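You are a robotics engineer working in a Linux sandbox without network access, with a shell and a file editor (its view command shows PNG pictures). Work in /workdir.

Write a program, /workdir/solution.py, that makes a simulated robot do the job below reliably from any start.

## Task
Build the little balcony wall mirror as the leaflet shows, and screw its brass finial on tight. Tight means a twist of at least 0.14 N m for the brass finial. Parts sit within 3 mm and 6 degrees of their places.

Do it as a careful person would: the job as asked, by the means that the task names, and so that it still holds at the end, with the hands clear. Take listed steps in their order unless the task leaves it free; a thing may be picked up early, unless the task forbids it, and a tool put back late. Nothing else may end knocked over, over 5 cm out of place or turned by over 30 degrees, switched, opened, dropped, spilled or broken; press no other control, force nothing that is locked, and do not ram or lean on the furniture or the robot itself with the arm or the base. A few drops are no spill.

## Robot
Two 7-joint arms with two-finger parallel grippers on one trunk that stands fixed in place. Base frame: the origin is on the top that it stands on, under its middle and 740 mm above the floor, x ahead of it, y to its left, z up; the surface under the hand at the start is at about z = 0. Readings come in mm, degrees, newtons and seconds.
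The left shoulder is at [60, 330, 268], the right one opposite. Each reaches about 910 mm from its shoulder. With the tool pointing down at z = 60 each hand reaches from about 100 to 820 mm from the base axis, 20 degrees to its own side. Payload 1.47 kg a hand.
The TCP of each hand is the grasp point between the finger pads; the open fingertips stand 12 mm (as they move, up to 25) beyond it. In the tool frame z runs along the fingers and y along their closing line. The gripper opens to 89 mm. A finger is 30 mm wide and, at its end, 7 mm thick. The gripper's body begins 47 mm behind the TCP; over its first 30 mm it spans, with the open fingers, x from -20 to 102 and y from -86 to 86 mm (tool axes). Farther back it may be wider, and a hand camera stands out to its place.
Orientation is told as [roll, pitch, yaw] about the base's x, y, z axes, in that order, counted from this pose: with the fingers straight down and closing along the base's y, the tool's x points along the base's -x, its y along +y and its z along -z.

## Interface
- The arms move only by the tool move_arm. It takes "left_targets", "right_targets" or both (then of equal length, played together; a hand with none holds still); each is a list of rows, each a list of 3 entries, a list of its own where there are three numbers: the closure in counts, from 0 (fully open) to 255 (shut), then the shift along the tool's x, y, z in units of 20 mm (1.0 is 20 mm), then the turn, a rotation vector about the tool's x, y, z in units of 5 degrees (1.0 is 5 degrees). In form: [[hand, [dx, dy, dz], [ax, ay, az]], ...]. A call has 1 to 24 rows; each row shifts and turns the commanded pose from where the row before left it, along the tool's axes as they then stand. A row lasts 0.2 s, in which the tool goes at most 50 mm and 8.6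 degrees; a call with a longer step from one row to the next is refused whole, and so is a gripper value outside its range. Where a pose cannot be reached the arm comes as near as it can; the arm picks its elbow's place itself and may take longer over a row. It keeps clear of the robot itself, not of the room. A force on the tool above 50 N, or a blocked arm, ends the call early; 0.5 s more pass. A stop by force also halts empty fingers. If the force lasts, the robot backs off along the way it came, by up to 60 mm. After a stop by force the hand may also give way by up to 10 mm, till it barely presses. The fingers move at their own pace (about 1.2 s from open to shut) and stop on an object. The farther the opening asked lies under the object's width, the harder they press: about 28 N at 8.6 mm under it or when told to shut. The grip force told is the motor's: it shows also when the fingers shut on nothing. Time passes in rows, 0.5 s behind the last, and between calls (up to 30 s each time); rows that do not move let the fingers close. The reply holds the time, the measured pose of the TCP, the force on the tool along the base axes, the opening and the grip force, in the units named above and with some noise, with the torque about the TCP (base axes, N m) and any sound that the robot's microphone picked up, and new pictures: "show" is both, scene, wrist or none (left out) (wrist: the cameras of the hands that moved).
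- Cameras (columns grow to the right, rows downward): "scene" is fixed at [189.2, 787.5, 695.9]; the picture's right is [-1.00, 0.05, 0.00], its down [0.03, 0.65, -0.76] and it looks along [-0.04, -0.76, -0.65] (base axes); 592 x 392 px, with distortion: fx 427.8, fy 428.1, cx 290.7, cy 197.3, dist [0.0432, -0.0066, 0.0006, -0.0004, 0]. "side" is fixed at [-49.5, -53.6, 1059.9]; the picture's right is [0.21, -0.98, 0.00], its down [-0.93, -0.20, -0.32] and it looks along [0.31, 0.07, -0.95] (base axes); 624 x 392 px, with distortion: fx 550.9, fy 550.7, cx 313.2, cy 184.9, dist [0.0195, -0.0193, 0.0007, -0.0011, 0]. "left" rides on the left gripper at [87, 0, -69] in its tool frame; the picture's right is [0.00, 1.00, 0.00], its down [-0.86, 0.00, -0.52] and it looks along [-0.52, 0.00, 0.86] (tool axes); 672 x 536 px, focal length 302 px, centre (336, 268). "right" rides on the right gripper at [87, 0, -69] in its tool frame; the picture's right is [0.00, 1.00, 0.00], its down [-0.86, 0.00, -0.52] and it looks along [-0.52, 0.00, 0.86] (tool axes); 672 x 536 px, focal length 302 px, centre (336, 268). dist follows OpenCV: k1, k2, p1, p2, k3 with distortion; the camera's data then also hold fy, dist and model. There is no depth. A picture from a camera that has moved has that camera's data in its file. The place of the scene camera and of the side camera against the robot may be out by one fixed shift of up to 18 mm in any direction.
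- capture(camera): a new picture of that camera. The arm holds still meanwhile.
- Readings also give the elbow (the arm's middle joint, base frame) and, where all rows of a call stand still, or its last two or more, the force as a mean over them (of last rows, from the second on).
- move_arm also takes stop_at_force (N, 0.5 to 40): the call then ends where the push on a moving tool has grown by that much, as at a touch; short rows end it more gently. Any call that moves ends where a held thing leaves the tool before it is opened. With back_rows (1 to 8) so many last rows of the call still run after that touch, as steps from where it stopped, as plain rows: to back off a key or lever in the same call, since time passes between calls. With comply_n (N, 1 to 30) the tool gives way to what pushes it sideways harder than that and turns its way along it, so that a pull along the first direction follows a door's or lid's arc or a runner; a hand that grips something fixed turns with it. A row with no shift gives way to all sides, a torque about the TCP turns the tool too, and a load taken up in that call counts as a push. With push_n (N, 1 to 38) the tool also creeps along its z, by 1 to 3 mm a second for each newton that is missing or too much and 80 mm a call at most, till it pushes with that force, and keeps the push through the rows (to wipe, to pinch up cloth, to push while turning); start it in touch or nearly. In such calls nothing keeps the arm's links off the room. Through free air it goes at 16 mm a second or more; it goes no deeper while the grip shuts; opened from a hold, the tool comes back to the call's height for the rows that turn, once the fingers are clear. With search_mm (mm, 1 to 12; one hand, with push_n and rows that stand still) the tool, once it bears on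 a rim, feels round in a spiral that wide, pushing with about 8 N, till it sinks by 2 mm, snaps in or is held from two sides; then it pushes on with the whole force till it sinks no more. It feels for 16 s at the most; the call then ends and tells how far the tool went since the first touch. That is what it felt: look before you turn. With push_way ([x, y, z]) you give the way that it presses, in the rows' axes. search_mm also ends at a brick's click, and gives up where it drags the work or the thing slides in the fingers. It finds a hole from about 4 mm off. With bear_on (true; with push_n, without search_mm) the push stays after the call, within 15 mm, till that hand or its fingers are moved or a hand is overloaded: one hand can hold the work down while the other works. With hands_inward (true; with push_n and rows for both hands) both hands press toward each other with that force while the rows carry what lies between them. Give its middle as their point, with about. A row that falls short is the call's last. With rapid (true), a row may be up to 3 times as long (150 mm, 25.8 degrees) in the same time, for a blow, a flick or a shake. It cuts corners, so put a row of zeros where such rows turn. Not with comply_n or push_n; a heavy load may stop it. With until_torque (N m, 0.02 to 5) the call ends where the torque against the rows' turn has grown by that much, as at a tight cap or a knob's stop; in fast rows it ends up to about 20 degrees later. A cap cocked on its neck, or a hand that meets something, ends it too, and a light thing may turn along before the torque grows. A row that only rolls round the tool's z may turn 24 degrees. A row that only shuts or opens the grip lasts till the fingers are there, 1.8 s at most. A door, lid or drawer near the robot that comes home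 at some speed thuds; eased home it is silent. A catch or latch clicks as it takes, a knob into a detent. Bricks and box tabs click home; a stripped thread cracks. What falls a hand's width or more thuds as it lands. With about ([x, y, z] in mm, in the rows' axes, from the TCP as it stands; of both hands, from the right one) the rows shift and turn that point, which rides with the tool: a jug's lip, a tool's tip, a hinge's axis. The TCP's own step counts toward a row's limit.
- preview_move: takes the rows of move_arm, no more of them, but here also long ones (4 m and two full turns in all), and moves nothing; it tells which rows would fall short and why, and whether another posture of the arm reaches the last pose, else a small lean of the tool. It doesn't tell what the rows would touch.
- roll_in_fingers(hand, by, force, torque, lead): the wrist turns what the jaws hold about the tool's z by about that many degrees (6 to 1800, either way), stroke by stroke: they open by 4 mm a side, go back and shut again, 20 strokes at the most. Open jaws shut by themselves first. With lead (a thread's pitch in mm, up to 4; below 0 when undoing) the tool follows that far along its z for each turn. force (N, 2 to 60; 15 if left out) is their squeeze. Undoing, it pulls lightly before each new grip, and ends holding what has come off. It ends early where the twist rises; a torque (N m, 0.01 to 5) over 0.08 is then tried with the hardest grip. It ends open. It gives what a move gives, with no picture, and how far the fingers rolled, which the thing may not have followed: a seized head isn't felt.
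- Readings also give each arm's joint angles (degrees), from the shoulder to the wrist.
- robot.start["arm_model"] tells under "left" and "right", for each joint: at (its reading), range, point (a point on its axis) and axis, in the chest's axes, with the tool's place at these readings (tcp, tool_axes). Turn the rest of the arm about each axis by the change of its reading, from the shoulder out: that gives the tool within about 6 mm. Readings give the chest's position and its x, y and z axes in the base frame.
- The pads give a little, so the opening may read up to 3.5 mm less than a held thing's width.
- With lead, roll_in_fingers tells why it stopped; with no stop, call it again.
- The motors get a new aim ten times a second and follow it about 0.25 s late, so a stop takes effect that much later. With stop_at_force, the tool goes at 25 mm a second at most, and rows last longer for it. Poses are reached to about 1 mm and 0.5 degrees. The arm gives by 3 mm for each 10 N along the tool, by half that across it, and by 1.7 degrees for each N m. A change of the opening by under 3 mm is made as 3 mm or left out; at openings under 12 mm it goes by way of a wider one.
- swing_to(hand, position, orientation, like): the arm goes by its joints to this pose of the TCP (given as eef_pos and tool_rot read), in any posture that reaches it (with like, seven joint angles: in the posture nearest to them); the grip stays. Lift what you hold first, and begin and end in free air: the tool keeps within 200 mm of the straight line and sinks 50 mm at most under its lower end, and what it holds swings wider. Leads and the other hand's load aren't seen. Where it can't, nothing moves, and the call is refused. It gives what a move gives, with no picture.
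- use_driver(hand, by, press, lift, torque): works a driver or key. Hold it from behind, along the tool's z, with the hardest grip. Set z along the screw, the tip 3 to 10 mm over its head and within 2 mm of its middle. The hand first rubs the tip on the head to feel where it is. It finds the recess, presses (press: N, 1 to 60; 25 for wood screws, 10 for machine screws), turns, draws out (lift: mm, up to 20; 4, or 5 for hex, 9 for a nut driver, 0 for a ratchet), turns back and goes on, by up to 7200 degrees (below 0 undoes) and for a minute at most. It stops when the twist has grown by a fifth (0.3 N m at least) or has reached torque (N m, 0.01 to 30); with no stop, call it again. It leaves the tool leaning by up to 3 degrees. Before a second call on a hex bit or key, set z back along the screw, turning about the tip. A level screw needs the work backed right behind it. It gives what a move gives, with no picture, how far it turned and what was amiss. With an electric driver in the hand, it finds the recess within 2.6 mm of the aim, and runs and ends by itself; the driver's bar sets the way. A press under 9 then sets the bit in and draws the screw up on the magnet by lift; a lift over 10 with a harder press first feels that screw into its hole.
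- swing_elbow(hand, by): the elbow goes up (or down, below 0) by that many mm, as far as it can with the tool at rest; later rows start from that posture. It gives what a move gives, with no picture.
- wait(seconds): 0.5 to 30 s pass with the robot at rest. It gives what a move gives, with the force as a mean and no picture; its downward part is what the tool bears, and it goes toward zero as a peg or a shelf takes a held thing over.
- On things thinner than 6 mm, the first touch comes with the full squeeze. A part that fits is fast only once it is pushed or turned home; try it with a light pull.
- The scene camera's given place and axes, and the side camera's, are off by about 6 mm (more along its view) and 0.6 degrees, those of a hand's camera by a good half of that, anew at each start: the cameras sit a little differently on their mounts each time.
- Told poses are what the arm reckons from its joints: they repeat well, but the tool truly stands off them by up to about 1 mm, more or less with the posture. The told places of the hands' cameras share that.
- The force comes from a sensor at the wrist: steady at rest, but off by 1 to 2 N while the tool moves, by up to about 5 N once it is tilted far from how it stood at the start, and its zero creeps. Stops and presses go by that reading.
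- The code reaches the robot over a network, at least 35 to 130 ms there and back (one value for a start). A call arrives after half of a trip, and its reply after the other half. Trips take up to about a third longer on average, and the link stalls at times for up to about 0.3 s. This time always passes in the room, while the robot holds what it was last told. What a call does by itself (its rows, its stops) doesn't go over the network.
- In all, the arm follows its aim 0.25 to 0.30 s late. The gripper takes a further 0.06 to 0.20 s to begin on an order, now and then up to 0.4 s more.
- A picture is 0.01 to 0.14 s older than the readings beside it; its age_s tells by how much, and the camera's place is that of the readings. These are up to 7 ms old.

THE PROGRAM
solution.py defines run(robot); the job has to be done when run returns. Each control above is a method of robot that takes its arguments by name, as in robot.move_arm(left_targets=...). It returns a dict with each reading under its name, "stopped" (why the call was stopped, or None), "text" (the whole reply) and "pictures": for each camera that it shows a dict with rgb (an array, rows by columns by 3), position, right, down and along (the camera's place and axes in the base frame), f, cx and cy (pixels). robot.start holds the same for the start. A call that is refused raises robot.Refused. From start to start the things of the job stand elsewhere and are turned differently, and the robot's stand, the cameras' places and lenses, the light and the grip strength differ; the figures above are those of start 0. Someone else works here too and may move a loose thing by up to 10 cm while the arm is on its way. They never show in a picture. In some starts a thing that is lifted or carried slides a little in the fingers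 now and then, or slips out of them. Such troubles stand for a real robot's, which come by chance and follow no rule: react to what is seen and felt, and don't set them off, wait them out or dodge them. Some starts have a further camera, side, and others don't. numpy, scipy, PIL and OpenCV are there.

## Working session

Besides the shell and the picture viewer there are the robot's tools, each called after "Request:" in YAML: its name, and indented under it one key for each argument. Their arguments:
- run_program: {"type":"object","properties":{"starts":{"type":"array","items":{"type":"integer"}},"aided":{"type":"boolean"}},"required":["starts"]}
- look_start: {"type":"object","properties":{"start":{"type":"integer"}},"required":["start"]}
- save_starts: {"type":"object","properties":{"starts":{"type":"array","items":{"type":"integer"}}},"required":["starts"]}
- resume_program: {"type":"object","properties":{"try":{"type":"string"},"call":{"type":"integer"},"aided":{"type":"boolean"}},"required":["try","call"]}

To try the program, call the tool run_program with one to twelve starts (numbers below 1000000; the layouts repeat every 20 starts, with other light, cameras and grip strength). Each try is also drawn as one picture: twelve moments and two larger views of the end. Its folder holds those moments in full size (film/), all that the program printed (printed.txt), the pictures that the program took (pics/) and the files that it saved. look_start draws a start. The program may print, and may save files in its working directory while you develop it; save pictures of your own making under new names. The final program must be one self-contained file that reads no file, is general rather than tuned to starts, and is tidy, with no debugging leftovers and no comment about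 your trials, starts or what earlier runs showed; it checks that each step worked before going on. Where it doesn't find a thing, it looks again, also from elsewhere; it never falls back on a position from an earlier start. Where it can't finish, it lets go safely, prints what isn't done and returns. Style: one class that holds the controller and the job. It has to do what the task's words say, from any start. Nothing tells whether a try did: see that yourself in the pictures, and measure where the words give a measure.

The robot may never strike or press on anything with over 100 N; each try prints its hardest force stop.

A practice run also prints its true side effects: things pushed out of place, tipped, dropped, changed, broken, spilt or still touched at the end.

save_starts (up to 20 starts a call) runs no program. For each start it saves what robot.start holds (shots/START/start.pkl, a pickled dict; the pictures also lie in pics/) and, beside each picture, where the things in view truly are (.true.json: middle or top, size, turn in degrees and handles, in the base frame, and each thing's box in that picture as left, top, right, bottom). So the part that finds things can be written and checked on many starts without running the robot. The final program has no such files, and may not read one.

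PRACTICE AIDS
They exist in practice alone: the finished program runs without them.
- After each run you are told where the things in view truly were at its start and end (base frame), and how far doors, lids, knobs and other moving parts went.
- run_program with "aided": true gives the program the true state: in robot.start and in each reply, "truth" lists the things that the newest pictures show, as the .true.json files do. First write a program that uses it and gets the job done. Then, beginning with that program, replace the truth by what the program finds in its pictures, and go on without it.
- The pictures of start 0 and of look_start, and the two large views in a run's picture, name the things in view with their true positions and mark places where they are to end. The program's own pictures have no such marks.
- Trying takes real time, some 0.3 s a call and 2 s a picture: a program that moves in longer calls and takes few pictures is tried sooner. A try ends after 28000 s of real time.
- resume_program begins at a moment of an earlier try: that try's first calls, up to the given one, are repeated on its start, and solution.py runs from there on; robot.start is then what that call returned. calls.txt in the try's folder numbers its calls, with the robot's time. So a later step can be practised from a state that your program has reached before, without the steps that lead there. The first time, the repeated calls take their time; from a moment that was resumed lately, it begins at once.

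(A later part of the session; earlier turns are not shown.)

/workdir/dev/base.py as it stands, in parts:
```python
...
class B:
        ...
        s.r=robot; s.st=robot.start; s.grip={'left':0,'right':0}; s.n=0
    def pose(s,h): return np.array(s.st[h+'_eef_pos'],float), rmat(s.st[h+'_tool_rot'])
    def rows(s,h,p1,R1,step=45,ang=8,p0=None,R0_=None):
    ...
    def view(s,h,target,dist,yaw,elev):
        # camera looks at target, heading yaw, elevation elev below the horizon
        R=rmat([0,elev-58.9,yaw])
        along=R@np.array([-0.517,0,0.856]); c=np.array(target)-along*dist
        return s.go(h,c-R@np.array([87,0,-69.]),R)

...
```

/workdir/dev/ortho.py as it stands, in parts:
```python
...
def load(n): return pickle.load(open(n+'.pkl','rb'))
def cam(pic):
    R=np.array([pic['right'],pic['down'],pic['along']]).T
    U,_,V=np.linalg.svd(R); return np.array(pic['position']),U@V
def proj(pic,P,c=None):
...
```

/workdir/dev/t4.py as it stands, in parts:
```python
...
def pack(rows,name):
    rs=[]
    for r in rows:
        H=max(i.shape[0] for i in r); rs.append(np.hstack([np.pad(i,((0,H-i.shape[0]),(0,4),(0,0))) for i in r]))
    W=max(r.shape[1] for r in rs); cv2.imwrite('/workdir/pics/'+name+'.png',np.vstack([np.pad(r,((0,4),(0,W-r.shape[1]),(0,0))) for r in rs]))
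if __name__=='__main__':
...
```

Request:
run_program:
  starts: [0]

```text
start 0: the program ran to its end; ended at 66 s after 54 calls; force stops 0; side effects: none; picture: runs/006_start0/film.png
truly, at the start (base frame, mm): mirror wall sill middle [303.0, 4.0, 88.0], turned 111.0 degrees; short railing middle [266.0, 381.0, 24.0], turned -91.0 degrees; short railing middle [264.0, 285.0, 24.0], turned -91.0 degrees; long railing middle [325.0, 332.0, 24.0], turned -91.0 degrees; turned pillar middle [213.0, 375.0, 66.0], turned -91.0 degrees; turned pillar middle [211.0, 295.0, 66.0], turned -91.0 degrees; red canopy middle [356.0, -262.0, 16.0], turned -91.0 degrees; white dome middle [247.0, -237.0, 19.0], turned 76.0 degrees; brass finial middle [101.0, -181.0, 10.0], turned -151.0 degrees; balcony mirror leaflet middle [589.0, -231.0, 133.0], turned -95.0 degrees; canopy tray middle [317.0, -262.0, 7.0], turned -91.0 degrees; railing tray middle [270.0, 333.0, 8.0], turned -91.0 degrees
truly, at the end (base frame, mm): mirror wall sill middle [303.0, 4.0, 88.0], turned 111.0 degrees; short railing middle [266.0, 381.0, 24.0], turned -91.0 degrees; short railing middle [264.0, 285.0, 24.0], turned -91.0 degrees; long railing middle [325.0, 332.0, 24.0], turned -91.0 degrees; turned pillar middle [213.0, 375.0, 66.0], turned -91.0 degrees; turned pillar middle [211.0, 295.0, 66.0], turned -91.0 degrees; red canopy middle [356.0, -262.0, 16.0], turned -91.0 degrees; white dome middle [247.0, -237.0, 19.0], turned 76.0 degrees; brass finial middle [101.0, -181.0, 10.0], turned -151.0 degrees; canopy tray middle [317.0, -262.0, 7.0], turned -91.0 degrees; balcony mirror leaflet middle [589.0, -231.0, 133.0], turned -95.0 degrees; railing tray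 middle [270.0, 333.0, 8.0], turned -91.0 degrees
5.0, -20.0, 4.0, 133.9, 1.3, 66.0, 69.2]
[ 1.5  0.  -5. ] [ 1.2 -0.2 -5.3] err [-0.3 -0.2 -0.3] [-0.1, 0.2, -158.9] [45.0, -19.9, 4.0, 134.1, 1.3, 65.8, 69.2]
[ 1.5  0.  -5.5] [ 1.3 -0.3 -5.1] err [-0.2 -0.3  0.4] [-0.1, 0.2, -158.9] [45.0, -19.9, 4.0, 134.1, 1.3, 65.8, 69.2]
[ 1.5  0.  -6. ] [ 1.1 -0.2 -6.3] err [-0.4 -0.2 -0.3] [-0.1, 0.2, -158.9] [44.9, -19.9, 4.0, 134.2, 1.3, 65.7, 69.2]

[1.5 0.  4. ] [ 0.8 -0.3  4. ] err [-0.7 -0.3  0. ] [-0.1, 0.2, -159.0] [47.0, -20.3, 2.2, 132.9, 0.6, 67.4, 69.8]
[ 1.5  0.  -6. ] [ 1.5 -0.5 -6. ] err [ 0.  -0.5  0. ] [-0.1, 0.2, -159.0] [46.9, -19.8, 2.3, 134.1, 0.6, 65.7, 69.8]
[1.5 0.  4. ] [ 1.1 -0.2  4.4] err [-0.4 -0.2  0.4] [0.0, 0.2, -158.9] [46.7, -20.3, 2.4, 132.9, 0.7, 67.4, 69.8]
[ 1.5  0.  -6. ] [ 1.2 -0.3 -5.8] err [-0.3 -0.3  0.2] [-0.1, 0.2, -158.9] [46.7, -19.9, 2.5, 134.2, 0.7, 65.7, 69.7]
[1.5 0.  4. ] [ 0.9 -0.1  4.2] err [-0.6 -0.1  0.2] [0.0, 0.2, -158.9] [46.5, -20.4, 2.5, 132.9, 0.7, 67.4, 69.7]
[ 1.5  0.  -6. ] [ 1.2 -0.3 -6.7] err [-0.3 -0.3 -0.7] [-0.1, 0.2, -158.9] [46.5, -19.8, 2.6, 134.2, 0.8, 65.6, 69.7]
[1.5 0.  4. ] [ 1.1 -0.2  4.5] err [-0.4 -0.2  0.5] [0.0, 0.2, -158.9] [46.3, -20.4, 2.7, 132.9, 0.8, 67.4, 69.6]
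[ 1.5  0.  -6. ] [ 1.4 -0.1 -6. ] err [-0.1 -0.1  0. ] [-0.1, 0.2, -158.9] [46.3, -19.9, 2.8, 134.2, 0.8, 65.7, 69.6]
[1.5 0.  4. ] [1.  0.1 3.7] err [-0.5  0.1 -0.3] [-0.1, 0.2, -158.9] [46.2, -20.4, 2.9, 133.0, 0.9, 67.3, 69.6]
[ 1.5  0.  -6. ] [ 0.9 -0.1 -6.1] err [-0.6 -0.1 -0.1] [-0.1, 0.2, -158.9] [46.1, -19.9, 3.0, 134.2, 0.9, 65.7, 69.6]

[ 1.5  0.  -6. ] [ 1.  -0.2 -6. ] err [-0.5 -0.2  0. ] [-0.1, 0.2, -158.9] [46.1, -19.9, 3.0, 134.2, 0.9, 65.7, 69.6]
[ 1.5  0.  -6. ] [ 0.9 -0.2 -6. ] err [-0.6 -0.2  0. ] [-0.1, 0.2, -158.9] [46.1, -19.9, 3.0, 134.2, 0.9, 65.7, 69.6]
[ 1.5  0.  -6. ] [ 0.9 -0.2 -6. ] err [-0.6 -0.2  0. ] [-0.1, 0.2, -158.9] [46.1, -19.9, 3.0, 134.2, 0.9, 65.7, 69.6]
[ 1.5  0.  -6. ] [ 0.9 -0.2 -6. ] err [-0.6 -0.2  0. ] [-0.1, 0.2, -158.9] [46.1, -19.9, 3.0, 134.2, 0.9, 65.7, 69.6]
[ 1.5  0.  -6. ] [ 0.9 -0.2 -6. ] err [-0.6 -0.2  0. ] [-0.1, 0.2, -158.9] [46.1, -19.9, 3.0, 134.2, 0.9, 65.7, 69.6]
[ 1.5  0.  -6. ] [ 0.9 -0.2 -6. ] err [-0.6 -0.2  0. ] [-0.1, 0.2, -158.9] [46.1, -19.9, 3.0, 134.2, 0.9, 65.7, 69.6]
[ 1.5  0.  -6. ] [ 0.9 -0.2 -6. ] err [-0.6 -0.2  0. ] [-0.1, 0.2, -158.9] [46.1, -19.9, 3.0, 134.2, 0.9, 65.7, 69.6]
[ 1.5  0.  -6. ] [ 0.9 -0.2 -6. ] err [-0.6 -0.2  0. ] [-0.1, 0.2, -158.9] [46.1, -19.9, 3.0, 134.2, 0.9, 65.7, 69.6]
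```

```bash
cd /workdir; head -42 $(ls -d runs/* | tail -1)/printed.txt | cut -c1-200
```

```text
go right [ 380 -400  330] [0. 0. 0.] -> [ 379.1 -400.6  330.8] [0.2, -0.1, 0.0] None [59.1, -51.7, -44.8, 125.0, -33.7, 95.6, -156.4] [-0.1, 0.2, -0.2]
swing left [300.  50. 250.] [   0.    0. -159.] [ 49. -20.   0. 134.  -0.  67.  70.] 0.0 -> [300.2, 49.7, 250.1] [-0.1, 0.2, -158.9] [45.1, -20.3, 4.0, 133.5, 1.3, 66.8, 69.4] None 7.0
[0.25 0.   0.  ] [ 0.2 -0.3  0. ] err [-0.1 -0.3  0. ] [-0.1, 0.2, -158.9] [45.1, -20.3, 3.9, 133.5, 1.3, 66.8, 69.3]
[0.5 0.  0. ] [ 0.2 -0.3  0.1] err [-0.3 -0.3  0.1] [-0.1, 0.2, -158.9] [45.1, -20.3, 4.0, 133.5, 1.3, 66.8, 69.3]
[0.75 0.   0.  ] [ 0.2 -0.3  0.1] err [-0.6 -0.3  0.1] [-0.1, 0.2, -158.9] [45.1, -20.3, 3.9, 133.5, 1.3, 66.8, 69.3]
[1. 0. 0.] [ 1.3 -0.1  0. ] err [ 0.3 -0.1  0. ] [-0.1, 0.2, -158.9] [45.0, -20.1, 3.9, 133.4, 1.2, 66.7, 69.3]
[1.25 0.   0.  ] [ 1.3 -0.1  0.1] err [ 0.1 -0.1  0.1] [-0.1, 0.2, -158.9] [45.0, -20.1, 3.9, 133.4, 1.2, 66.7, 69.3]
[1.5 0.  0. ] [ 1.3 -0.1  0.1] err [-0.2 -0.1  0.1] [-0.1, 0.2, -158.9] [45.0, -20.1, 3.9, 133.4, 1.2, 66.7, 69.3]
[1.75 0.   0.  ] [ 1.3 -0.1  0.1] err [-0.4 -0.1  0.1] [-0.1, 0.2, -158.9] [45.0, -20.1, 3.9, 133.4, 1.2, 66.7, 69.3]
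[2. 0. 0.] [ 1.3 -0.1  0.1] err [-0.7 -0.1  0.1] [-0.1, 0.2, -158.9] [45.0, -20.1, 3.9, 133.4, 1.2, 66.7, 69.3]
[2.25 0.   0.  ] [ 2.3 -0.3 -0.1] err [ 0.1 -0.3 -0.1] [-0.1, 0.2, -158.9] [45.0, -20.0, 3.8, 133.3, 1.2, 66.7, 69.2]
[2.5 0.  0. ] [ 2.2 -0.4  0. ] err [-0.3 -0.4  0. ] [-0.1, 0.2, -158.9] [45.0, -20.0, 3.8, 133.3, 1.2, 66.7, 69.2]
[2.75 0.   0.  ] [ 2.2 -0.4  0. ] err [-0.6 -0.4  0. ] [-0.1, 0.2, -158.9] [45.0, -20.0, 3.8, 133.3, 1.2, 66.7, 69.2]
[3. 0. 0.] [ 2.2 -0.4  0. ] err [-0.8 -0.4  0. ] [-0.1, 0.2, -158.9] [45.0, -20.0, 3.8, 133.3, 1.2, 66.7, 69.2]
[3.25 0.   0.  ] [ 3.3 -0.5 -0.1] err [ 0.1 -0.5 -0.1] [-0.1, 0.2, -158.9] [44.9, -19.8, 3.8, 133.2, 1.2, 66.7, 69.1]
[3.5 0.  0. ] [ 3.2 -0.5  0. ] err [-0.3 -0.5  0. ] [-0.1, 0.2, -158.9] [44.9, -19.9, 3.8, 133.2, 1.2, 66.7, 69.1]
[3.25 0.   0.  ] [ 3.2 -0.5  0. ] err [-0.1 -0.5  0. ] [-0.1, 0.2, -158.9] [44.9, -19.9, 3.8, 133.2, 1.2, 66.7, 69.1]
[3. 0. 0.] [ 3.2 -0.6 -0.1] err [ 0.2 -0.6 -0.1] [-0.1, 0.2, -158.9] [44.9, -19.9, 3.8, 133.2, 1.2, 66.7, 69.1]
[2.75 0.   0.  ] [ 2.2 -0.4  0. ] err [-0.6 -0.4  0. ] [-0.1, 0.2, -159.0] [45.0, -20.0, 3.9, 133.3, 1.2, 66.7, 69.2]
[2.5 0.  0. ] [ 2.3 -0.4  0. ] err [-0.2 -0.4  0. ] [-0.1, 0.2, -158.9] [45.0, -20.0, 3.9, 133.3, 1.2, 66.7, 69.2]
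[2.25 0.   0.  ] [ 2.3 -0.4  0. ] err [ 0.1 -0.4  0. ] [-0.1, 0.2, -158.9] [45.0, -20.0, 3.9, 133.3, 1.2, 66.7, 69.2]
[2. 0. 0.] [ 2.3 -0.4  0. ] err [ 0.3 -0.4  0. ] [-0.1, 0.2, -158.9] [45.0, -20.0, 3.9, 133.3, 1.2, 66.7, 69.2]
[1.75 0.   0.  ] [ 1.1 -0.4 -0.1] err [-0.6 -0.4 -0.1] [-0.1, 0.2, -159.0] [45.0, -20.2, 3.9, 133.4, 1.3, 66.7, 69.3]
[1.5 0.  0. ] [ 1.2 -0.4 -0.1] err [-0.3 -0.4 -0.1] [-0.1, 0.2, -158.9] [45.0, -20.1, 3.9, 133.4, 1.2, 66.7, 69.2]

[ 1.5  0.  -0.5] [ 1.2 -0.4 -0.1] err [-0.3 -0.4  0.4] [-0.1, 0.2, -158.9] [45.0, -20.1, 3.9, 133.4, 1.3, 66.7, 69.2]
[ 1.5  0.  -1. ] [ 1.3 -0.3 -1. ] err [-0.2 -0.3  0. ] [-0.1, 0.2, -158.9] [45.0, -20.1, 3.9, 133.5, 1.3, 66.5, 69.2]
[ 1.5  0.  -1.5] [ 1.3 -0.3 -0.9] err [-0.2 -0.3  0.6] [-0.1, 0.2, -158.9] [45.0, -20.1, 3.9, 133.5, 1.3, 66.5, 69.2]
[ 1.5  0.  -2. ] [ 1.1 -0.6 -2.3] err [-0.4 -0.6 -0.3] [-0.1, 0.2, -158.9] [45.0, -20.0, 4.0, 133.7, 1.3, 66.3, 69.2]
[ 1.5  0.  -2.5] [ 1.1 -0.6 -2.2] err [-0.4 -0.6  0.3] [-0.1, 0.2, -158.9] [45.0, -20.1, 4.0, 133.7, 1.3, 66.4, 69.2]
[ 1.5  0.  -3. ] [ 1.2 -0.3 -3.1] err [-0.3 -0.3 -0.1] [-0.1, 0.2, -158.9] [45.0, -20.0, 4.0, 133.8, 1.3, 66.2, 69.2]
[ 1.5  0.  -3.5] [ 1.2 -0.4 -3. ] err [-0.3 -0.4  0.5] [-0.1, 0.2, -158.9] [45.0, -20.0, 4.0, 133.8, 1.3, 66.2, 69.2]
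[ 1.5  0.  -4. ] [ 1.  -0.3 -4.3] err [-0.5 -0.3 -0.3] [-0.1, 0.2, -158.9] [45.0, -20.0, 4.0, 133.9, 1.3, 66.0, 69.2]
[ 1.5  0.  -4.5] [ 1.  -0.4 -4.2] err [-0.5 -0.4  0.3] [-0.1, 0.2, -158.9] [45.0, -20.0, 4.0, 133.9, 1.3, 66.0, 69.2]
[ 1.5  0.  -5. ] [ 1.2 -0.2 -5.3] err [-0.3 -0.2 -0.3] [-0.1, 0.2, -158.9] [45.0, -19.9, 4.0, 134.1, 1.3, 65.8, 69.2]
[ 1.5  0.  -5.5] [ 1.3 -0.3 -5.1] err [-0.2 -0.3  0.4] [-0.1, 0.2, -158.9] [45.0, -19.9, 4.0, 134.1, 1.3, 65.8, 69.2]
[ 1.5  0.  -6. ] [ 1.1 -0.2 -6.3] err [-0.4 -0.2 -0.3] [-0.1, 0.2, -158.9] [44.9, -19.9, 4.0, 134.2, 1.3, 65.7, 69.2]

[1.5 0.  4. ] [ 0.8 -0.3  4. ] err [-0.7 -0.3  0. ] [-0.1, 0.2, -159.0] [47.0, -20.3, 2.2, 132.9, 0.6, 67.4, 69.8]
[ 1.5  0.  -6. ] [ 1.5 -0.5 -6. ] err [ 0.  -0.5  0. ] [-0.1, 0.2, -159.0] [46.9, -19.8, 2.3, 134.1, 0.6, 65.7, 69.8]
[1.5 0.  4. ] [ 1.1 -0.2  4.4] err [-0.4 -0.2  0.4] [0.0, 0.2, -158.9] [46.7, -20.3, 2.4, 132.9, 0.7, 67.4, 69.8]
[ 1.5  0.  -6. ] [ 1.2 -0.3 -5.8] err [-0.3 -0.3  0.2] [-0.1, 0.2, -158.9] [46.7, -19.9, 2.5, 134.2, 0.7, 65.7, 69.7]
```

```bash
cd /workdir; mkdir -p src; cat > src/10_geometry.py <<'E'
"""Builds the balcony wall mirror: short railings, long railing, pillars, canopy, dome, finial.

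Lengths are in mm and angles in degrees. A pose is a 4 x 4 matrix in the base frame.
Every thing is found by fitting its shape to the pictures of the hand cameras.
"""
import itertools
from types import SimpleNamespace as Record

import cv2
import numpy as np
from scipy.optimize import least_squares
from scipy.spatial.transform import Rotation

inverse = np.linalg.inv
norm = np.linalg.norm
UP = np.array([0.0, 0.0, 1.0])


# ---------------------------------------------------------------- poses

def frame(place=(0, 0, 0), roll=0.0, pitch=0.0, yaw=0.0):
    pose = np.eye(4)
    pose[:3, :3] = Rotation.from_euler("xyz", [roll, pitch, yaw], degrees=True).as_matrix()
    pose[:3, 3] = place
    return pose


def twist(vector):
    """The pose given by a shift and a rotation vector."""
    pose = np.eye(4)
    pose[:3, :3] = cv2.Rodrigues(np.radians(np.asarray(vector[3:], float)))[0]
    pose[:3, 3] = vector[:3]
    return pose


def untwist(pose):
    return np.r_[pose[:3, 3], Rotation.from_matrix(pose[:3, :3]).as_rotvec(degrees=True)]


def shifted(pose, shift):
    """The pose moved along the base's axes."""
    pose = pose.copy()
    pose[:3, 3] += shift
    return pose


def between(start, goal, share):
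    pose = start @ twist(untwist(inverse(start) @ goal) * [0, 0, 0, share, share, share])
    return shifted(pose, share * (goal[:3, 3] - start[:3, 3]))


def apart(one, other):
    """Distance and angle between two poses."""
    step = untwist(inverse(one) @ other)
    return norm(step[:3]), norm(step[3:])


def carry(pose, points):
    return np.asarray(points, float) @ pose[:3, :3].T + pose[:3, 3]


def bearing(vector):
    return np.degrees(np.arctan2(vector[1], vector[0]))


def wrapped(angle):
    return (angle + 180) % 360 - 180


def tilt_of(pose):
    return np.degrees(np.arccos(np.clip(pose[2, 2], -1, 1)))


FINGERS_DOWN = np.diag([-1.0, 1.0, -1.0, 1.0])


def tool_pose(place, heading, lean=0.0):
    """The hand camera looks toward the heading; a lean above 0 raises the camera's side."""
    return frame(place, 0, lean, heading) @ FINGERS_DOWN


E
cat > src/20_shapes.py <<'E'
# ---------------------------------------------------------------- shapes

BLUE, PINK, RED, YELLOW, BRASS, WHITE = range(6)


def solid(x, y, z, rounding=0.0):
    """A box by its three spans (a lone number is a span about 0), its upright corners rounded."""
    spans = np.array([(-s, s) if np.isscalar(s) else sorted(s) for s in (x, y, z)], float)
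    return Record(low=spans[:, 0], high=spans[:, 1], rounding=rounding)


def rod(radius, z, x=0.0, y=0.0):
    return solid((x - radius, x + radius), (y - radius, y + radius), z, radius)


def edge(start, end, normal, colour, hollow=False, spacing=3.0):
    """Samples of a sharp edge, as rows of point, direction, face normal, colour and kind.

    Seen from outside, the face lies to the left of the edge. Beyond a hollow edge it is darker.
    """
    start, end = np.array(start, float), np.array(end, float)
    length = norm(end - start)
    count = max(2, round(length / spacing))
    return [np.r_[start + (end - start) * (i + 0.5) / count, (end - start) / length, normal, colour, hollow]
            for i in range(count)]


def rectangle(x, y, z, colour, inset=1.0, spacing=3.0):
    """The four edges of a level face, short of its corners."""
    (x0, x1), (y0, y1) = x, y
    sides = [((x0 + inset, y0), (x1 - inset, y0)), ((x1, y0 + inset), (x1, y1 - inset)),
             ((x1 - inset, y1), (x0 + inset, y1)), ((x0, y1 - inset), (x0, y0 + inset))]
    return [row for a, b in sides for row in edge((*a, z), (*b, z), UP, colour, spacing=spacing)]


def circle(radius, z, colour, face, x=0.0, y=0.0, count=16):
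    """A round edge of a "top" or "bottom" face, of a "hole", or of the wall "above" or "below" it."""
    rows = []
    for angle in np.linspace(0, 2 * np.pi, count, endpoint=False):
        out = np.array([np.cos(angle), np.sin(angle), 0])
        normal, way = {"top": (UP, 1), "hole": (UP, -1), "bottom": (-UP, -1),
                       "above": (out, 1), "below": (out, -1)}[face]
        rows.append(np.r_[(x, y, z) + radius * out, way * np.cross(UP, out), normal, colour, face == "hole"])
    return rows


def flank(profile, colour, spacing=2.0):
    """Samples of a turned surface, as rows of radius, height, radial and axial normal and colour."""
    rows = []
    for a, b in zip(np.array(profile, float), np.array(profile[1:], float)):
        length = norm(b - a)
        count = max(1, round(length / spacing))
        rows += [np.r_[a + (b - a) * (i + 0.5) / count, (b - a)[::-1] * (1, -1) / length, colour]
                 for i in range(count)]
    return rows


def surface(solids, spacing):
    """Points all over the solids."""
    clouds = []
    for box in solids:
        grids = [np.linspace(a, b, int((b - a) / spacing) + 2) for a, b in zip(box.low, box.high)]
        points = np.stack(np.meshgrid(*grids), -1).reshape(-1, 3)
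        points = points[((points == box.low) | (points == box.high)).any(1)]
        core = np.clip(points[:, :2], box.low[:2] + box.rounding, box.high[:2] - box.rounding)
        out = points[:, :2] - core
        points[:, :2] = core + out * np.minimum(1, box.rounding / (norm(out, axis=1, keepdims=True) + 1e-9))
        clouds.append(points)
    return np.vstack(clouds)


def shape(colour, solids, edges, flanks=(), hull=None, period=360):
    """Solids block sight and motion; the hull spans what shows the colour; the look repeats by period."""
    return Record(colour=colour, solids=solids, edges=np.array(edges), flanks=np.array(flanks).reshape(-1, 5),
                  hull=surface(solids, 4.0 if len(flanks) else 200.0) if hull is None else hull,
                  points=surface(solids, 8.0), period=period)


def turned(profile):
    angles = np.linspace(0, 2 * np.pi, 16, endpoint=False)
    return np.array([(r * np.cos(a), r * np.sin(a), z) for r, z in profile for a in angles])


def sill_shape():
    """The origin is under the base's middle; the wall stands on the side of +y."""
    rows = rectangle((-85, 85), (-47, 47), 18, BLUE, inset=5, spacing=4.5)
    rows += rectangle((-72, 72), (37.2, 45), 118, BLUE, spacing=6)
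    rows += edge((-12, 36, 118), (-12, 2, 118), UP, BLUE) + edge((12, 2, 118), (12, 36, 118), UP, BLUE)
    rows += edge((-11, 1.1, 118), (11, 1.1, 118), UP, BLUE)
    for s in (-1, 1):
        low, high = (22, 114)[::s]
        rows += edge((s * 72, 37.2, low), (s * 72, 37.2, high), (0, -1, 0), BLUE, spacing=6)
        rows += edge((s * 72, 45, low), (s * 72, 45, high), (s, 0, 0), BLUE, spacing=6)
        rows += edge((-s * 60, -29 + s * 3.35, 18), (s * 60, -29 + s * 3.35, 18), UP, BLUE, True)
        rows += edge((s * 78.4, -29 + s * 2, 18), (s * 78.4, -29 - s * 2, 18), UP, BLUE, True)
        rows += circle(3.8, 18, BLUE, "hole", s * 46, -7, 12)
        for x in (-66, 66):
            front, back = (30, -24)[::s]
            rows += edge((x + s * 3.3, front, 18), (x + s * 3.3, back, 18), UP, BLUE, True)
            rows += edge((x - s * 2, -5 + s * 36.3, 18), (x + s * 2, -5 + s * 36.3, 18), UP, BLUE, True)
    body = [solid(85, 47, (0, 18), 4), solid(72, (37.2, 45), (18, 118)), solid(12, (1.1, 37.2), (108, 118))]
    return shape(BLUE, body + [rod(3, (118, 176), 0, 11)], rows, hull=surface(body, 200.0))


def railing_shape(half, tops, feet, period):
    """The origin is under the middle; tops and feet are the stretches along x that the notches leave."""
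    rows = []
    for span in tops:
        rows += rectangle(span, (-3, 3), 38, PINK, inset=0.8, spacing=1.5)
    for s in (-1, 1):
        for a, b in feet:
            a, b = (b - 1, a + 1)[::s]
            rows += edge((a, s * 3, 0), (b, s * 3, 0), (0, s, 0), PINK)
        for a, b in tops:
            a, b = (a + 1, b - 1)[::s]
            rows += edge((a, s * 3, 38), (b, s * 3, 38), (0, s, 0), PINK)
        rows += edge((s * half, -2.2 * s, 0), (s * half, 2.2 * s, 0), (s, 0, 0), PINK, spacing=1.5)
        for side in (-1, 1):
            low, high = (1, 37)[::s * side]
            rows += edge((s * half, side * 3, low), (s * half, side * 3, high), (s, 0, 0), PINK)
            rows += edge((s * half, side * 3, high), (s * half, side * 3, low), (0, side, 0), PINK)
    return shape(PINK, [solid(half, 3, (0, 38))], rows, period=period)


def pillar_shape():
    """The origin is at the end of the lower tenon."""
    flanks = flank([(8.5, 10), (8.5, 18)], YELLOW, 1.0) + flank([(8.5, 100), (8.5, 108)], YELLOW, 1.0)
    flanks += flank([(6.8, 32), (6.8, 86)], YELLOW)
    rows = circle(8.5, 9, YELLOW, "above", count=24) + circle(8.5, 109, YELLOW, "top", count=24)
    rows += circle(8.5, 109, YELLOW, "below") + circle(8.5, 9, YELLOW, "bottom")
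    for z in (51, 67):
        rows += circle(6.8, z - 1.1, YELLOW, "below") + circle(6.8, z + 1.1, YELLOW, "above")
    solids = [rod(3.5, (0, 118)), rod(6.8, (9, 109)), rod(8.5, (9, 19)), rod(8.5, (99, 109))]
    return shape(YELLOW, solids, rows, flanks, turned([(8.5, 9), (8.5, 109)]), period=0)


def canopy_shape():
    """The origin is under the stud's hole; the pillars' holes lie on the side of -y."""
    rows = rectangle((-80, 80), (-52, 34), 10, RED, inset=5) + rectangle((-27, 27), (-27, 27), 22, YELLOW, spacing=2)
    rows += circle(3.6, 22, YELLOW, "hole")
    for s in (-1, 1):
        rows += [np.r_[row[:10], 0] for row in circle(4.5, 10, RED, "hole", s * 46, -18)]
    plate = solid(80, (-52, 34), (0, 10), 4)
    return shape(RED, [plate, solid(27, 27, (10, 22))], rows, hull=surface([plate], 200.0))


def dome_shape():
    """The origin is under the hole."""
    angles = np.radians(np.arange(5, 76, 5))
    profile = list(zip(25 * np.cos(angles), 8 + 20.3 * np.sin(angles)))
    rows = circle(3.5, 27, WHITE, "hole") + circle(25.3, 9, WHITE, "above", count=48)
    solids = [rod(25.5, (4, 14)), rod(18, (0, 22)), rod(8, (0, 26))]
    return shape(WHITE, solids, rows, flank(profile, WHITE, 0.8), turned(profile + [(18, 0)]), period=0)


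def finial_shape():
    """The origin is under the hole."""
    profile = [(10.5, 0.6), (10.5, 14), (3.6, 17.3), (6.5, 21.5), (0.6, 32)]
    flanks = flank(profile[:2], BRASS, 0.8) + flank([(6.2, 22), (1.2, 31)], BRASS, 0.8)
    rows = circle(10.4, 0.3, BRASS, "above", count=32) + circle(10.4, 0.3, BRASS, "bottom", count=32)
    rows += circle(10.4, 14.3, BRASS, "top", count=32)
    solids = [rod(10.5, (0, 14.3)), rod(4.5, (14, 26)), rod(1, (26, 32))]
    return shape(BRASS, solids, rows, flanks, turned(profile), period=0)


SHAPES = {
    "sill": sill_shape(),
    "short railing": railing_shape(36, [(-36, -28.8), (-19.2, 36)], [(-36, 36)], 360),
    "long railing": railing_shape(78, [(-78, 78)], [(-78, -71), (-61, 61), (71, 78)], 180),
    "pillar": pillar_shape(),
    "canopy": canopy_shape(),
    "dome": dome_shape(),
    "finial": finial_shape(),
}


def fingertip(gap):
    """How far the fingertips stand beyond the TCP."""
    return np.sqrt(55.0 ** 2 - (gap / 2 - 8.9) ** 2) - 30.0


def gripper_solids(gap):
    """Fingers, links and the front of the body, then the rest of the hand, in the tool's frame."""
    tip, half = fingertip(gap), gap / 2
    solids = [solid(24, 51, (-80, -47), 8)]
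    for s in (-1, 1):
        solids += [solid(15, (s * half, s * (half + 7)), (tip - 39, tip)),
                   solid(12, (s * (half + 7), s * (half + 13.5)), (tip - 39, tip - 9)),
                   solid(14, (s * (half + 2), s * (half + 18)), (-48, tip - 39)),
                   solid(8, (s * (half + 18), s * (54 + 0.38 * gap)), (-50 - 0.42 * gap, tip - 49))]
    rest = [solid(31, 51, (-120, -80), 12), solid(38, 48, (-165, -120), 25), rod(43, (-290, -165)),
            solid((-58, -30), 16, (-123, -80)), solid((72, 111), 15, (-100, -61)), solid((30, 75), 6, (-128, -90))]
    return solids, rest


def distance(points, box):
    """From each point to the solid; below 0 inside it."""
    out = np.maximum(box.low - points, points - box.high)
    flat = out[:, :2] + box.rounding
    side = norm(np.maximum(flat, 0), axis=1) + np.minimum(flat.max(1), 0) - box.rounding
    both = np.stack([side, out[:, 2]], 1)
    return norm(np.maximum(both, 0), axis=1) + np.minimum(both.max(1), 0)


def hidden(eye, points, solids, margin):
    """Which points the solids, grown by the margin, hide from the eye."""
    rays = eye - points
    rays[np.abs(rays) < 1e-9] = 1e-9
    blocked = np.zeros(len(points), bool)
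    for box in solids:
        grow = margin - np.array([0.3, 0.3, 0]) * box.rounding * (margin < 0)
        a, b = (box.low - grow - points) / rays, (box.high + grow - points) / rays
        enter, leave = np.minimum(a, b).max(1), np.maximum(a, b).min(1)
        blocked |= (leave > np.maximum(enter, 0)) & (enter < 1)
    return blocked


E
cat > src/30_vision.py <<'E'
# ---------------------------------------------------------------- pictures

def ramp(value, low, high):
    return np.clip((value - low) / (high - low), 0, 1)


def likeness(rgb):
    """How much each pixel is like each of the colours, from 0 to 1, along a new last axis."""
    logs = np.log(np.maximum(rgb, 0) + 6)
    warm, deep = logs[..., 0] - logs[..., 1], logs[..., 1] - logs[..., 2]
    return np.stack([
        ramp(-warm - deep, 0.1, 0.4),
        ramp(warm, 0.35, 0.55) * ramp(-deep, -0.1, 0.05),
        ramp(warm, 0.55, 0.8) * ramp(-deep, -0.6, -0.4),
        ramp(deep, 0.7, 0.95) * ramp(-warm, -0.85, -0.65),
        ramp(deep, 0.6, 0.85) * ramp(-warm, -1.0, -0.8),
        ramp(-np.abs(warm + deep - 0.12), -0.45, -0.3) * ramp(logs[..., 1], 3.8, 4.2),
    ], -1)


def project(view, points):
    local = carry(inverse(view.camera), points)
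    return local[:, :2] / np.maximum(local[:, 2:], 1.0) * view.focal + view.centre


def ground(view, pixel, height):
    """The point at that height which the pixel shows."""
    ray = view.camera[:3, :3] @ np.r_[(np.asarray(pixel) - view.centre) / view.focal, 1]
    return view.camera[:3, 3] + ray * (height - view.camera[2, 3]) / min(ray[2], -0.05)


def contour(model, eye):
    """The edge points that face the eye, their outward normals across the line of sight, colours, kinds."""
    points, along, normals = model.edges[:, 0:3], model.edges[:, 3:6], model.edges[:, 6:9]
    sight = eye - points
    sight /= norm(sight, axis=1, keepdims=True)
    across = np.cross(along, sight)
    facing = ((normals * sight).sum(1) > 0.1) & (norm(across, axis=1) > 0.2)
    rows = [np.c_[points, across, model.edges[:, 9:]][facing]]
    radius, height, radial, axial, colour = model.flanks.T
    cosine = (radius - axial * (eye[2] - height) / radial) / max(norm(eye[:2]), 1e-6)
    for side in (-1, 1):
        angle = np.arctan2(eye[1], eye[0]) + side * np.arccos(np.clip(cosine, -1, 1))
        out = np.c_[np.cos(angle), np.sin(angle)]
        rows.append(np.c_[out * radius[:, None], height, out * radial[:, None], axial, colour,
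                          0 * colour][np.abs(cosine) < 1])
    rows = np.vstack(rows)
    return rows[~hidden(eye, rows[:, :3], model.solids, -0.3)]


def visible_contour(view, model, pose, blockers):
    """The contour in the base frame, without what lies outside the picture or behind the blockers."""
    rows = contour(model, carry(inverse(pose), view.camera[:3, 3]))
    rows[:, :3], rows[:, 3:6] = carry(pose, rows[:, :3]), rows[:, 3:6] @ pose[:3, :3].T
    pixels = project(view, rows[:, :3])
    keep = ((pixels > 3) & (pixels < np.array(view.image.shape[1::-1]) - (4, 38))).all(1)
    for place, solids in blockers:
        back = inverse(place)
        keep &= ~hidden(carry(back, view.camera[:3, 3]), carry(back, rows[:, :3]), solids, 1.0)
    return rows[keep], keep.mean() if len(keep) else 0.0


def find_edges(view, pixels, normals, colours, hollow, reach):
    """Along each normal: the offset in pixels of the likeliest edge, and how clear it is (0 to 1)."""
    width = int(np.clip(round(reach * 0.8), 3, 8))
    steps = np.arange(-2 * reach - width - 1, 2 * reach + width + 1.1) / 2
    lines = 0
    for aside in (-0.8, 0.8):
        spots = (pixels[:, None] + steps[None, :, None] * normals[:, None]
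                 + aside * (normals[:, ::-1] * (-1, 1))[:, None]).astype(np.float32)
        lines = lines + cv2.remap(view.image, spots[..., 0], spots[..., 1], cv2.INTER_CUBIC,
                                  borderMode=cv2.BORDER_REPLICATE) / 2
    every = np.arange(len(pixels))
    inner = np.arange(width + 1, len(steps) - width - 1)
    slope = np.pad(norm(lines[:, 2:] - lines[:, :-2], axis=2), ((0, 0), (1, 1)))

    def sides(values):
        return (sum(values[:, inner - k] for k in range(2, width + 1)) / (width - 1),
                sum(values[:, inner + k] for k in range(2, width + 1)) / (width - 1))

    own, beyond = sides(likeness(lines)[every, :, colours.astype(int)])
    light, light_beyond = sides(lines.mean(2) + 15)
    sharp = ramp(slope[:, inner] / (light + light_beyond), 0.01, 0.06)
    score = np.where(hollow[:, None] > 0, ramp(1 - light_beyond / light, 0.02, 0.3) * (0.3 + 0.7 * own),
                     np.maximum(own - beyond, 0.55 * own)) * sharp
    score *= (slope[:, inner] >= slope[:, inner - 1]) & (slope[:, inner] > slope[:, inner + 1])
    strength = slope[:, inner] / (slope[:, inner].max(1, keepdims=True) + 1e-6)
    best = (score * (0.6 + 0.4 * strength) * np.exp(-0.5 * (steps[inner] / (0.8 * reach)) ** 2)).argmax(1)
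    before, peak, after = (slope[every, inner[best] + k] for k in (-1, 0, 1))
    fine = np.clip(0.25 * (before - after) / np.minimum(before - 2 * peak + after, -1e-6), -0.25, 0.25)
    return steps[inner[best]] + fine, score[every, best]


def fit(view, model, guess, pivot, spread, blockers=(), reaches=(8, 5, 3, 2, 2)):
    """Draws the model onto the picture's edges.

    The pose may differ from the guess by about the spread: three shifts and three turns, in the pivot's frame.
    The result tells the pose, the share of its contour in sight, and the share of that which matches.
    """
    change, local = np.zeros(6), inverse(pivot) @ guess
    to_camera = inverse(view.camera) @ pivot
    result = Record(pose=guess, seen=0.0, match=0.0, change=change)
    for reach in reaches:
        pose = pivot @ twist(change) @ local
        rows, seen = visible_contour(view, model, pose, blockers)
        if len(rows) < 12:
            return Record(pose=guess, seen=0.0, match=0.0, change=0 * change)
        pixels = project(view, rows[:, :3])
        normals = (rows[:, 3:6] @ view.camera[:3, :3])[:, :2]
        normals /= norm(normals, axis=1, keepdims=True)
        offsets, scores = find_edges(view, pixels, normals, rows[:, 6], rows[:, 7], reach)
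        planes = np.c_[normals, -(((pixels - view.centre) * normals).sum(1) + offsets) / view.focal]
        fixed = carry(local @ inverse(pose), rows[:, :3])
        for _ in range(4):
            points = carry(twist(change), fixed)
            in_camera = carry(to_camera, points)
            scale = view.focal / in_camera[:, 2]
            misses = (planes * in_camera).sum(1) * scale
            pushes = planes @ to_camera[:3, :3] * scale[:, None]
            slopes = np.c_[pushes, np.radians(np.cross(points - change[:3], pushes))]
            weights = ramp(scores, 0.1, 0.5) / (1 + (misses / (0.2 * reach)) ** 2) / (0.3 * reach) ** 2
            firmness = 1 / np.square(spread)
            change = change - np.linalg.solve(slopes.T @ (slopes * weights[:, None]) + np.diag(firmness),
                                              slopes.T @ (weights * misses) + firmness * change)
        good = ramp(scores, 0.1, 0.3) * ramp(-np.abs(misses), -1.2, -0.6)
        result = Record(pose=pivot @ twist(change) @ local, seen=seen, match=good.mean(), change=change)
    return result


E
cat > dev/lib.py <<'E'
import glob,pickle
for f in sorted(glob.glob('/workdir/src/[123]*.py')): exec(compile(open(f).read(),f,'exec'))
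np.set_printoptions(precision=2,suppress=True,linewidth=170)
def told_camera(pic):
    T=np.eye(4); U,_,V=np.linalg.svd(np.array([pic['right'],pic['down'],pic['along']]).T); T[:3,:3]=U@V; T[:3,3]=pic['position']; return T
def mkview(d,h,c=np.zeros(6)):
    pic=d['pic']; r=d['read']
    tool=frame(r[h+'_eef_pos'],*r[h+'_tool_rot'])@FINGERS_DOWN
    return Record(image=cv2.GaussianBlur(pic['rgb'].astype(np.float32),(0,0),0.6),camera=told_camera(pic)@twist(c),focal=pic['f'],centre=np.array([pic['cx'],pic['cy']]),tool=tool,gap=r[h+'_finger_gap'])
def overlay(view,items,size=(480,400),label='',pad=14,full=False):
    # items: (model,pose,blockers)
    allp=[];dots=[]
    for m,p,b in items:
        rows,_=visible_contour(view,m,p,b)
        if len(rows)==0: continue
        uv=project(view,rows[:,:3]); n=(rows[:,3:6]@view.camera[:3,:3])[:,:2]; n/=norm(n,axis=1,keepdims=True)
        off,sc=find_edges(view,uv,n,rows[:,6],rows[:,7],2)
        allp.append(uv); dots+=list(zip(uv,(sc>0.2)&(np.abs(off)<0.9)))
    H,W=view.image.shape[:2]
    if allp and not full:
        uv=np.vstack(allp); lo=np.maximum(uv.min(0)-pad,0).astype(int); hi=np.minimum(uv.max(0)+pad,[W,H]).astype(int)
    else: lo=np.array([0,0]);hi=np.array([W,H])
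    S=min(size[0]/(hi[0]-lo[0]),size[1]/(hi[1]-lo[1]))*0.995
    im=cv2.resize(np.clip(view.image[lo[1]:hi[1],lo[0]:hi[0],::-1],0,255).astype(np.uint8),None,fx=S,fy=S,interpolation=cv2.INTER_CUBIC)
    for q,g in dots: cv2.circle(im,tuple((((q-lo+0.5)*S-0.5)*16).astype(int).tolist()),16,(0,255,0) if g else (255,0,255),-1,cv2.LINE_AA,4)
    o=np.zeros((size[1],size[0],3),np.uint8); o[:im.shape[0],:im.shape[1]]=im[::-1,::-1]
    cv2.putText(o,label,(3,14),0,0.45,(0,0,0),3); cv2.putText(o,label,(3,14),0,0.45,(255,255,255),1); return o
def sheet(ims,cols,name='a'):
    ims=list(ims)
    while len(ims)%cols: ims.append(ims[0]*0)
    cv2.imwrite('/workdir/pics/'+name+'.png',np.vstack([np.hstack(ims[i:i+cols]) for i in range(0,len(ims),cols)]))
E
cat > dev/t7.py <<'E'
exec(open('/workdir/dev/lib.py').read())
import time
p=pickle.load(open('/workdir/dev/p0.pkl','rb'))
C={h:np.array([p[h[0]+str(k)] for k in range(6)]) for h in ('left','right')}
ims=[]
def T(run,n,h,kind,guess):
    d=pickle.load(open(f'/workdir/runs/{run}/{n}.pkl','rb')); v=mkview(d,h,C[h]); b=[(v.tool,gripper_solids(v.gap)[0])]
    t=time.time(); r=fit(v,SHAPES[kind],guess,frame(guess[:3,3]),[10,10,1,.5,.5,10],b)
    print(n,kind,r.change,round(r.seen,2),round(r.match,2),round(time.time()-t,3)); ims.append(overlay(v,[(SHAPES[kind],r.pose,b)],label=n))
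R='004_start0'
T(R,'sill1','left','sill',frame((303,4,0),yaw=111)); T(R,'sill5','right','sill',frame((306,7,0),yaw=108))
T(R,'tray1','left','short railing',frame((266,381,5),yaw=-91));T(R,'tray4','left','short railing',frame((266,381,5),yaw=-91))
T(R,'tray1','left','long railing',frame((325,332,5),yaw=-91))
T(R,'tray4','left','pillar',frame((211,295,7)))
T('003_start0','can1','right','canopy',frame((365,-262,5),yaw=-91))
T(R,'can2','right','canopy',frame((365,-262,5),yaw=-91))
T('003_start0','dome','right','dome',frame((247,-237,5)));T(R,'dome1','right','dome',frame((247,-237,5)))
F=frame((101,-181,10.5),yaw=-151)@frame(pitch=90)@frame((0,0,-16))
T(R,'fin0','right','finial',F);T(R,'fin2','right','finial',F)
sheet(ims,4)
E
python3 dev/t7.py
```

```text
sill1 sill [ 0.2   0.7   0.66  0.09 -0.17  0.54] 1.0 0.98 0.043
sill5 sill [-2.97 -3.74  0.55  0.06 -0.02  3.59] 1.0 0.93 0.037
tray1 short railing [-1.62  1.92  0.51  0.09  0.31 -0.39] 1.0 0.72 0.021
tray4 short railing [ 0.44  1.25  0.84 -0.15 -0.17 -0.24] 1.0 0.93 0.022
tray1 long railing [-0.42  1.4   1.02 -0.12  0.18 -0.04] 1.0 0.71 0.038
tray4 pillar [ 0.91  0.98  1.04  0.01 -0.07 -5.65] 1.0 0.87 0.025
can1 canopy [ 1.5   0.81  0.52  0.13 -0.16  0.4 ] 0.99 0.72 0.041
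can2 canopy [ 1.41  0.04 -0.12 -0.28 -1.19  1.56] 1.0 0.62 0.043
dome dome [ 0.81  1.1  -0.07 -0.11 -0.13  0.  ] 1.0 0.96 0.035
dome1 dome [ 1.61 -4.09 -1.97  0.54 -0.01 -2.18] 1.0 0.55 0.01
fin0 finial [ 0.34  0.8   0.36 -0.09  0.14  2.83] 1.0 0.63 0.016
fin2 finial [-0.17 -1.6  -3.14 -0.03  0.06 -1.88] 1.0 0.65 0.015
```

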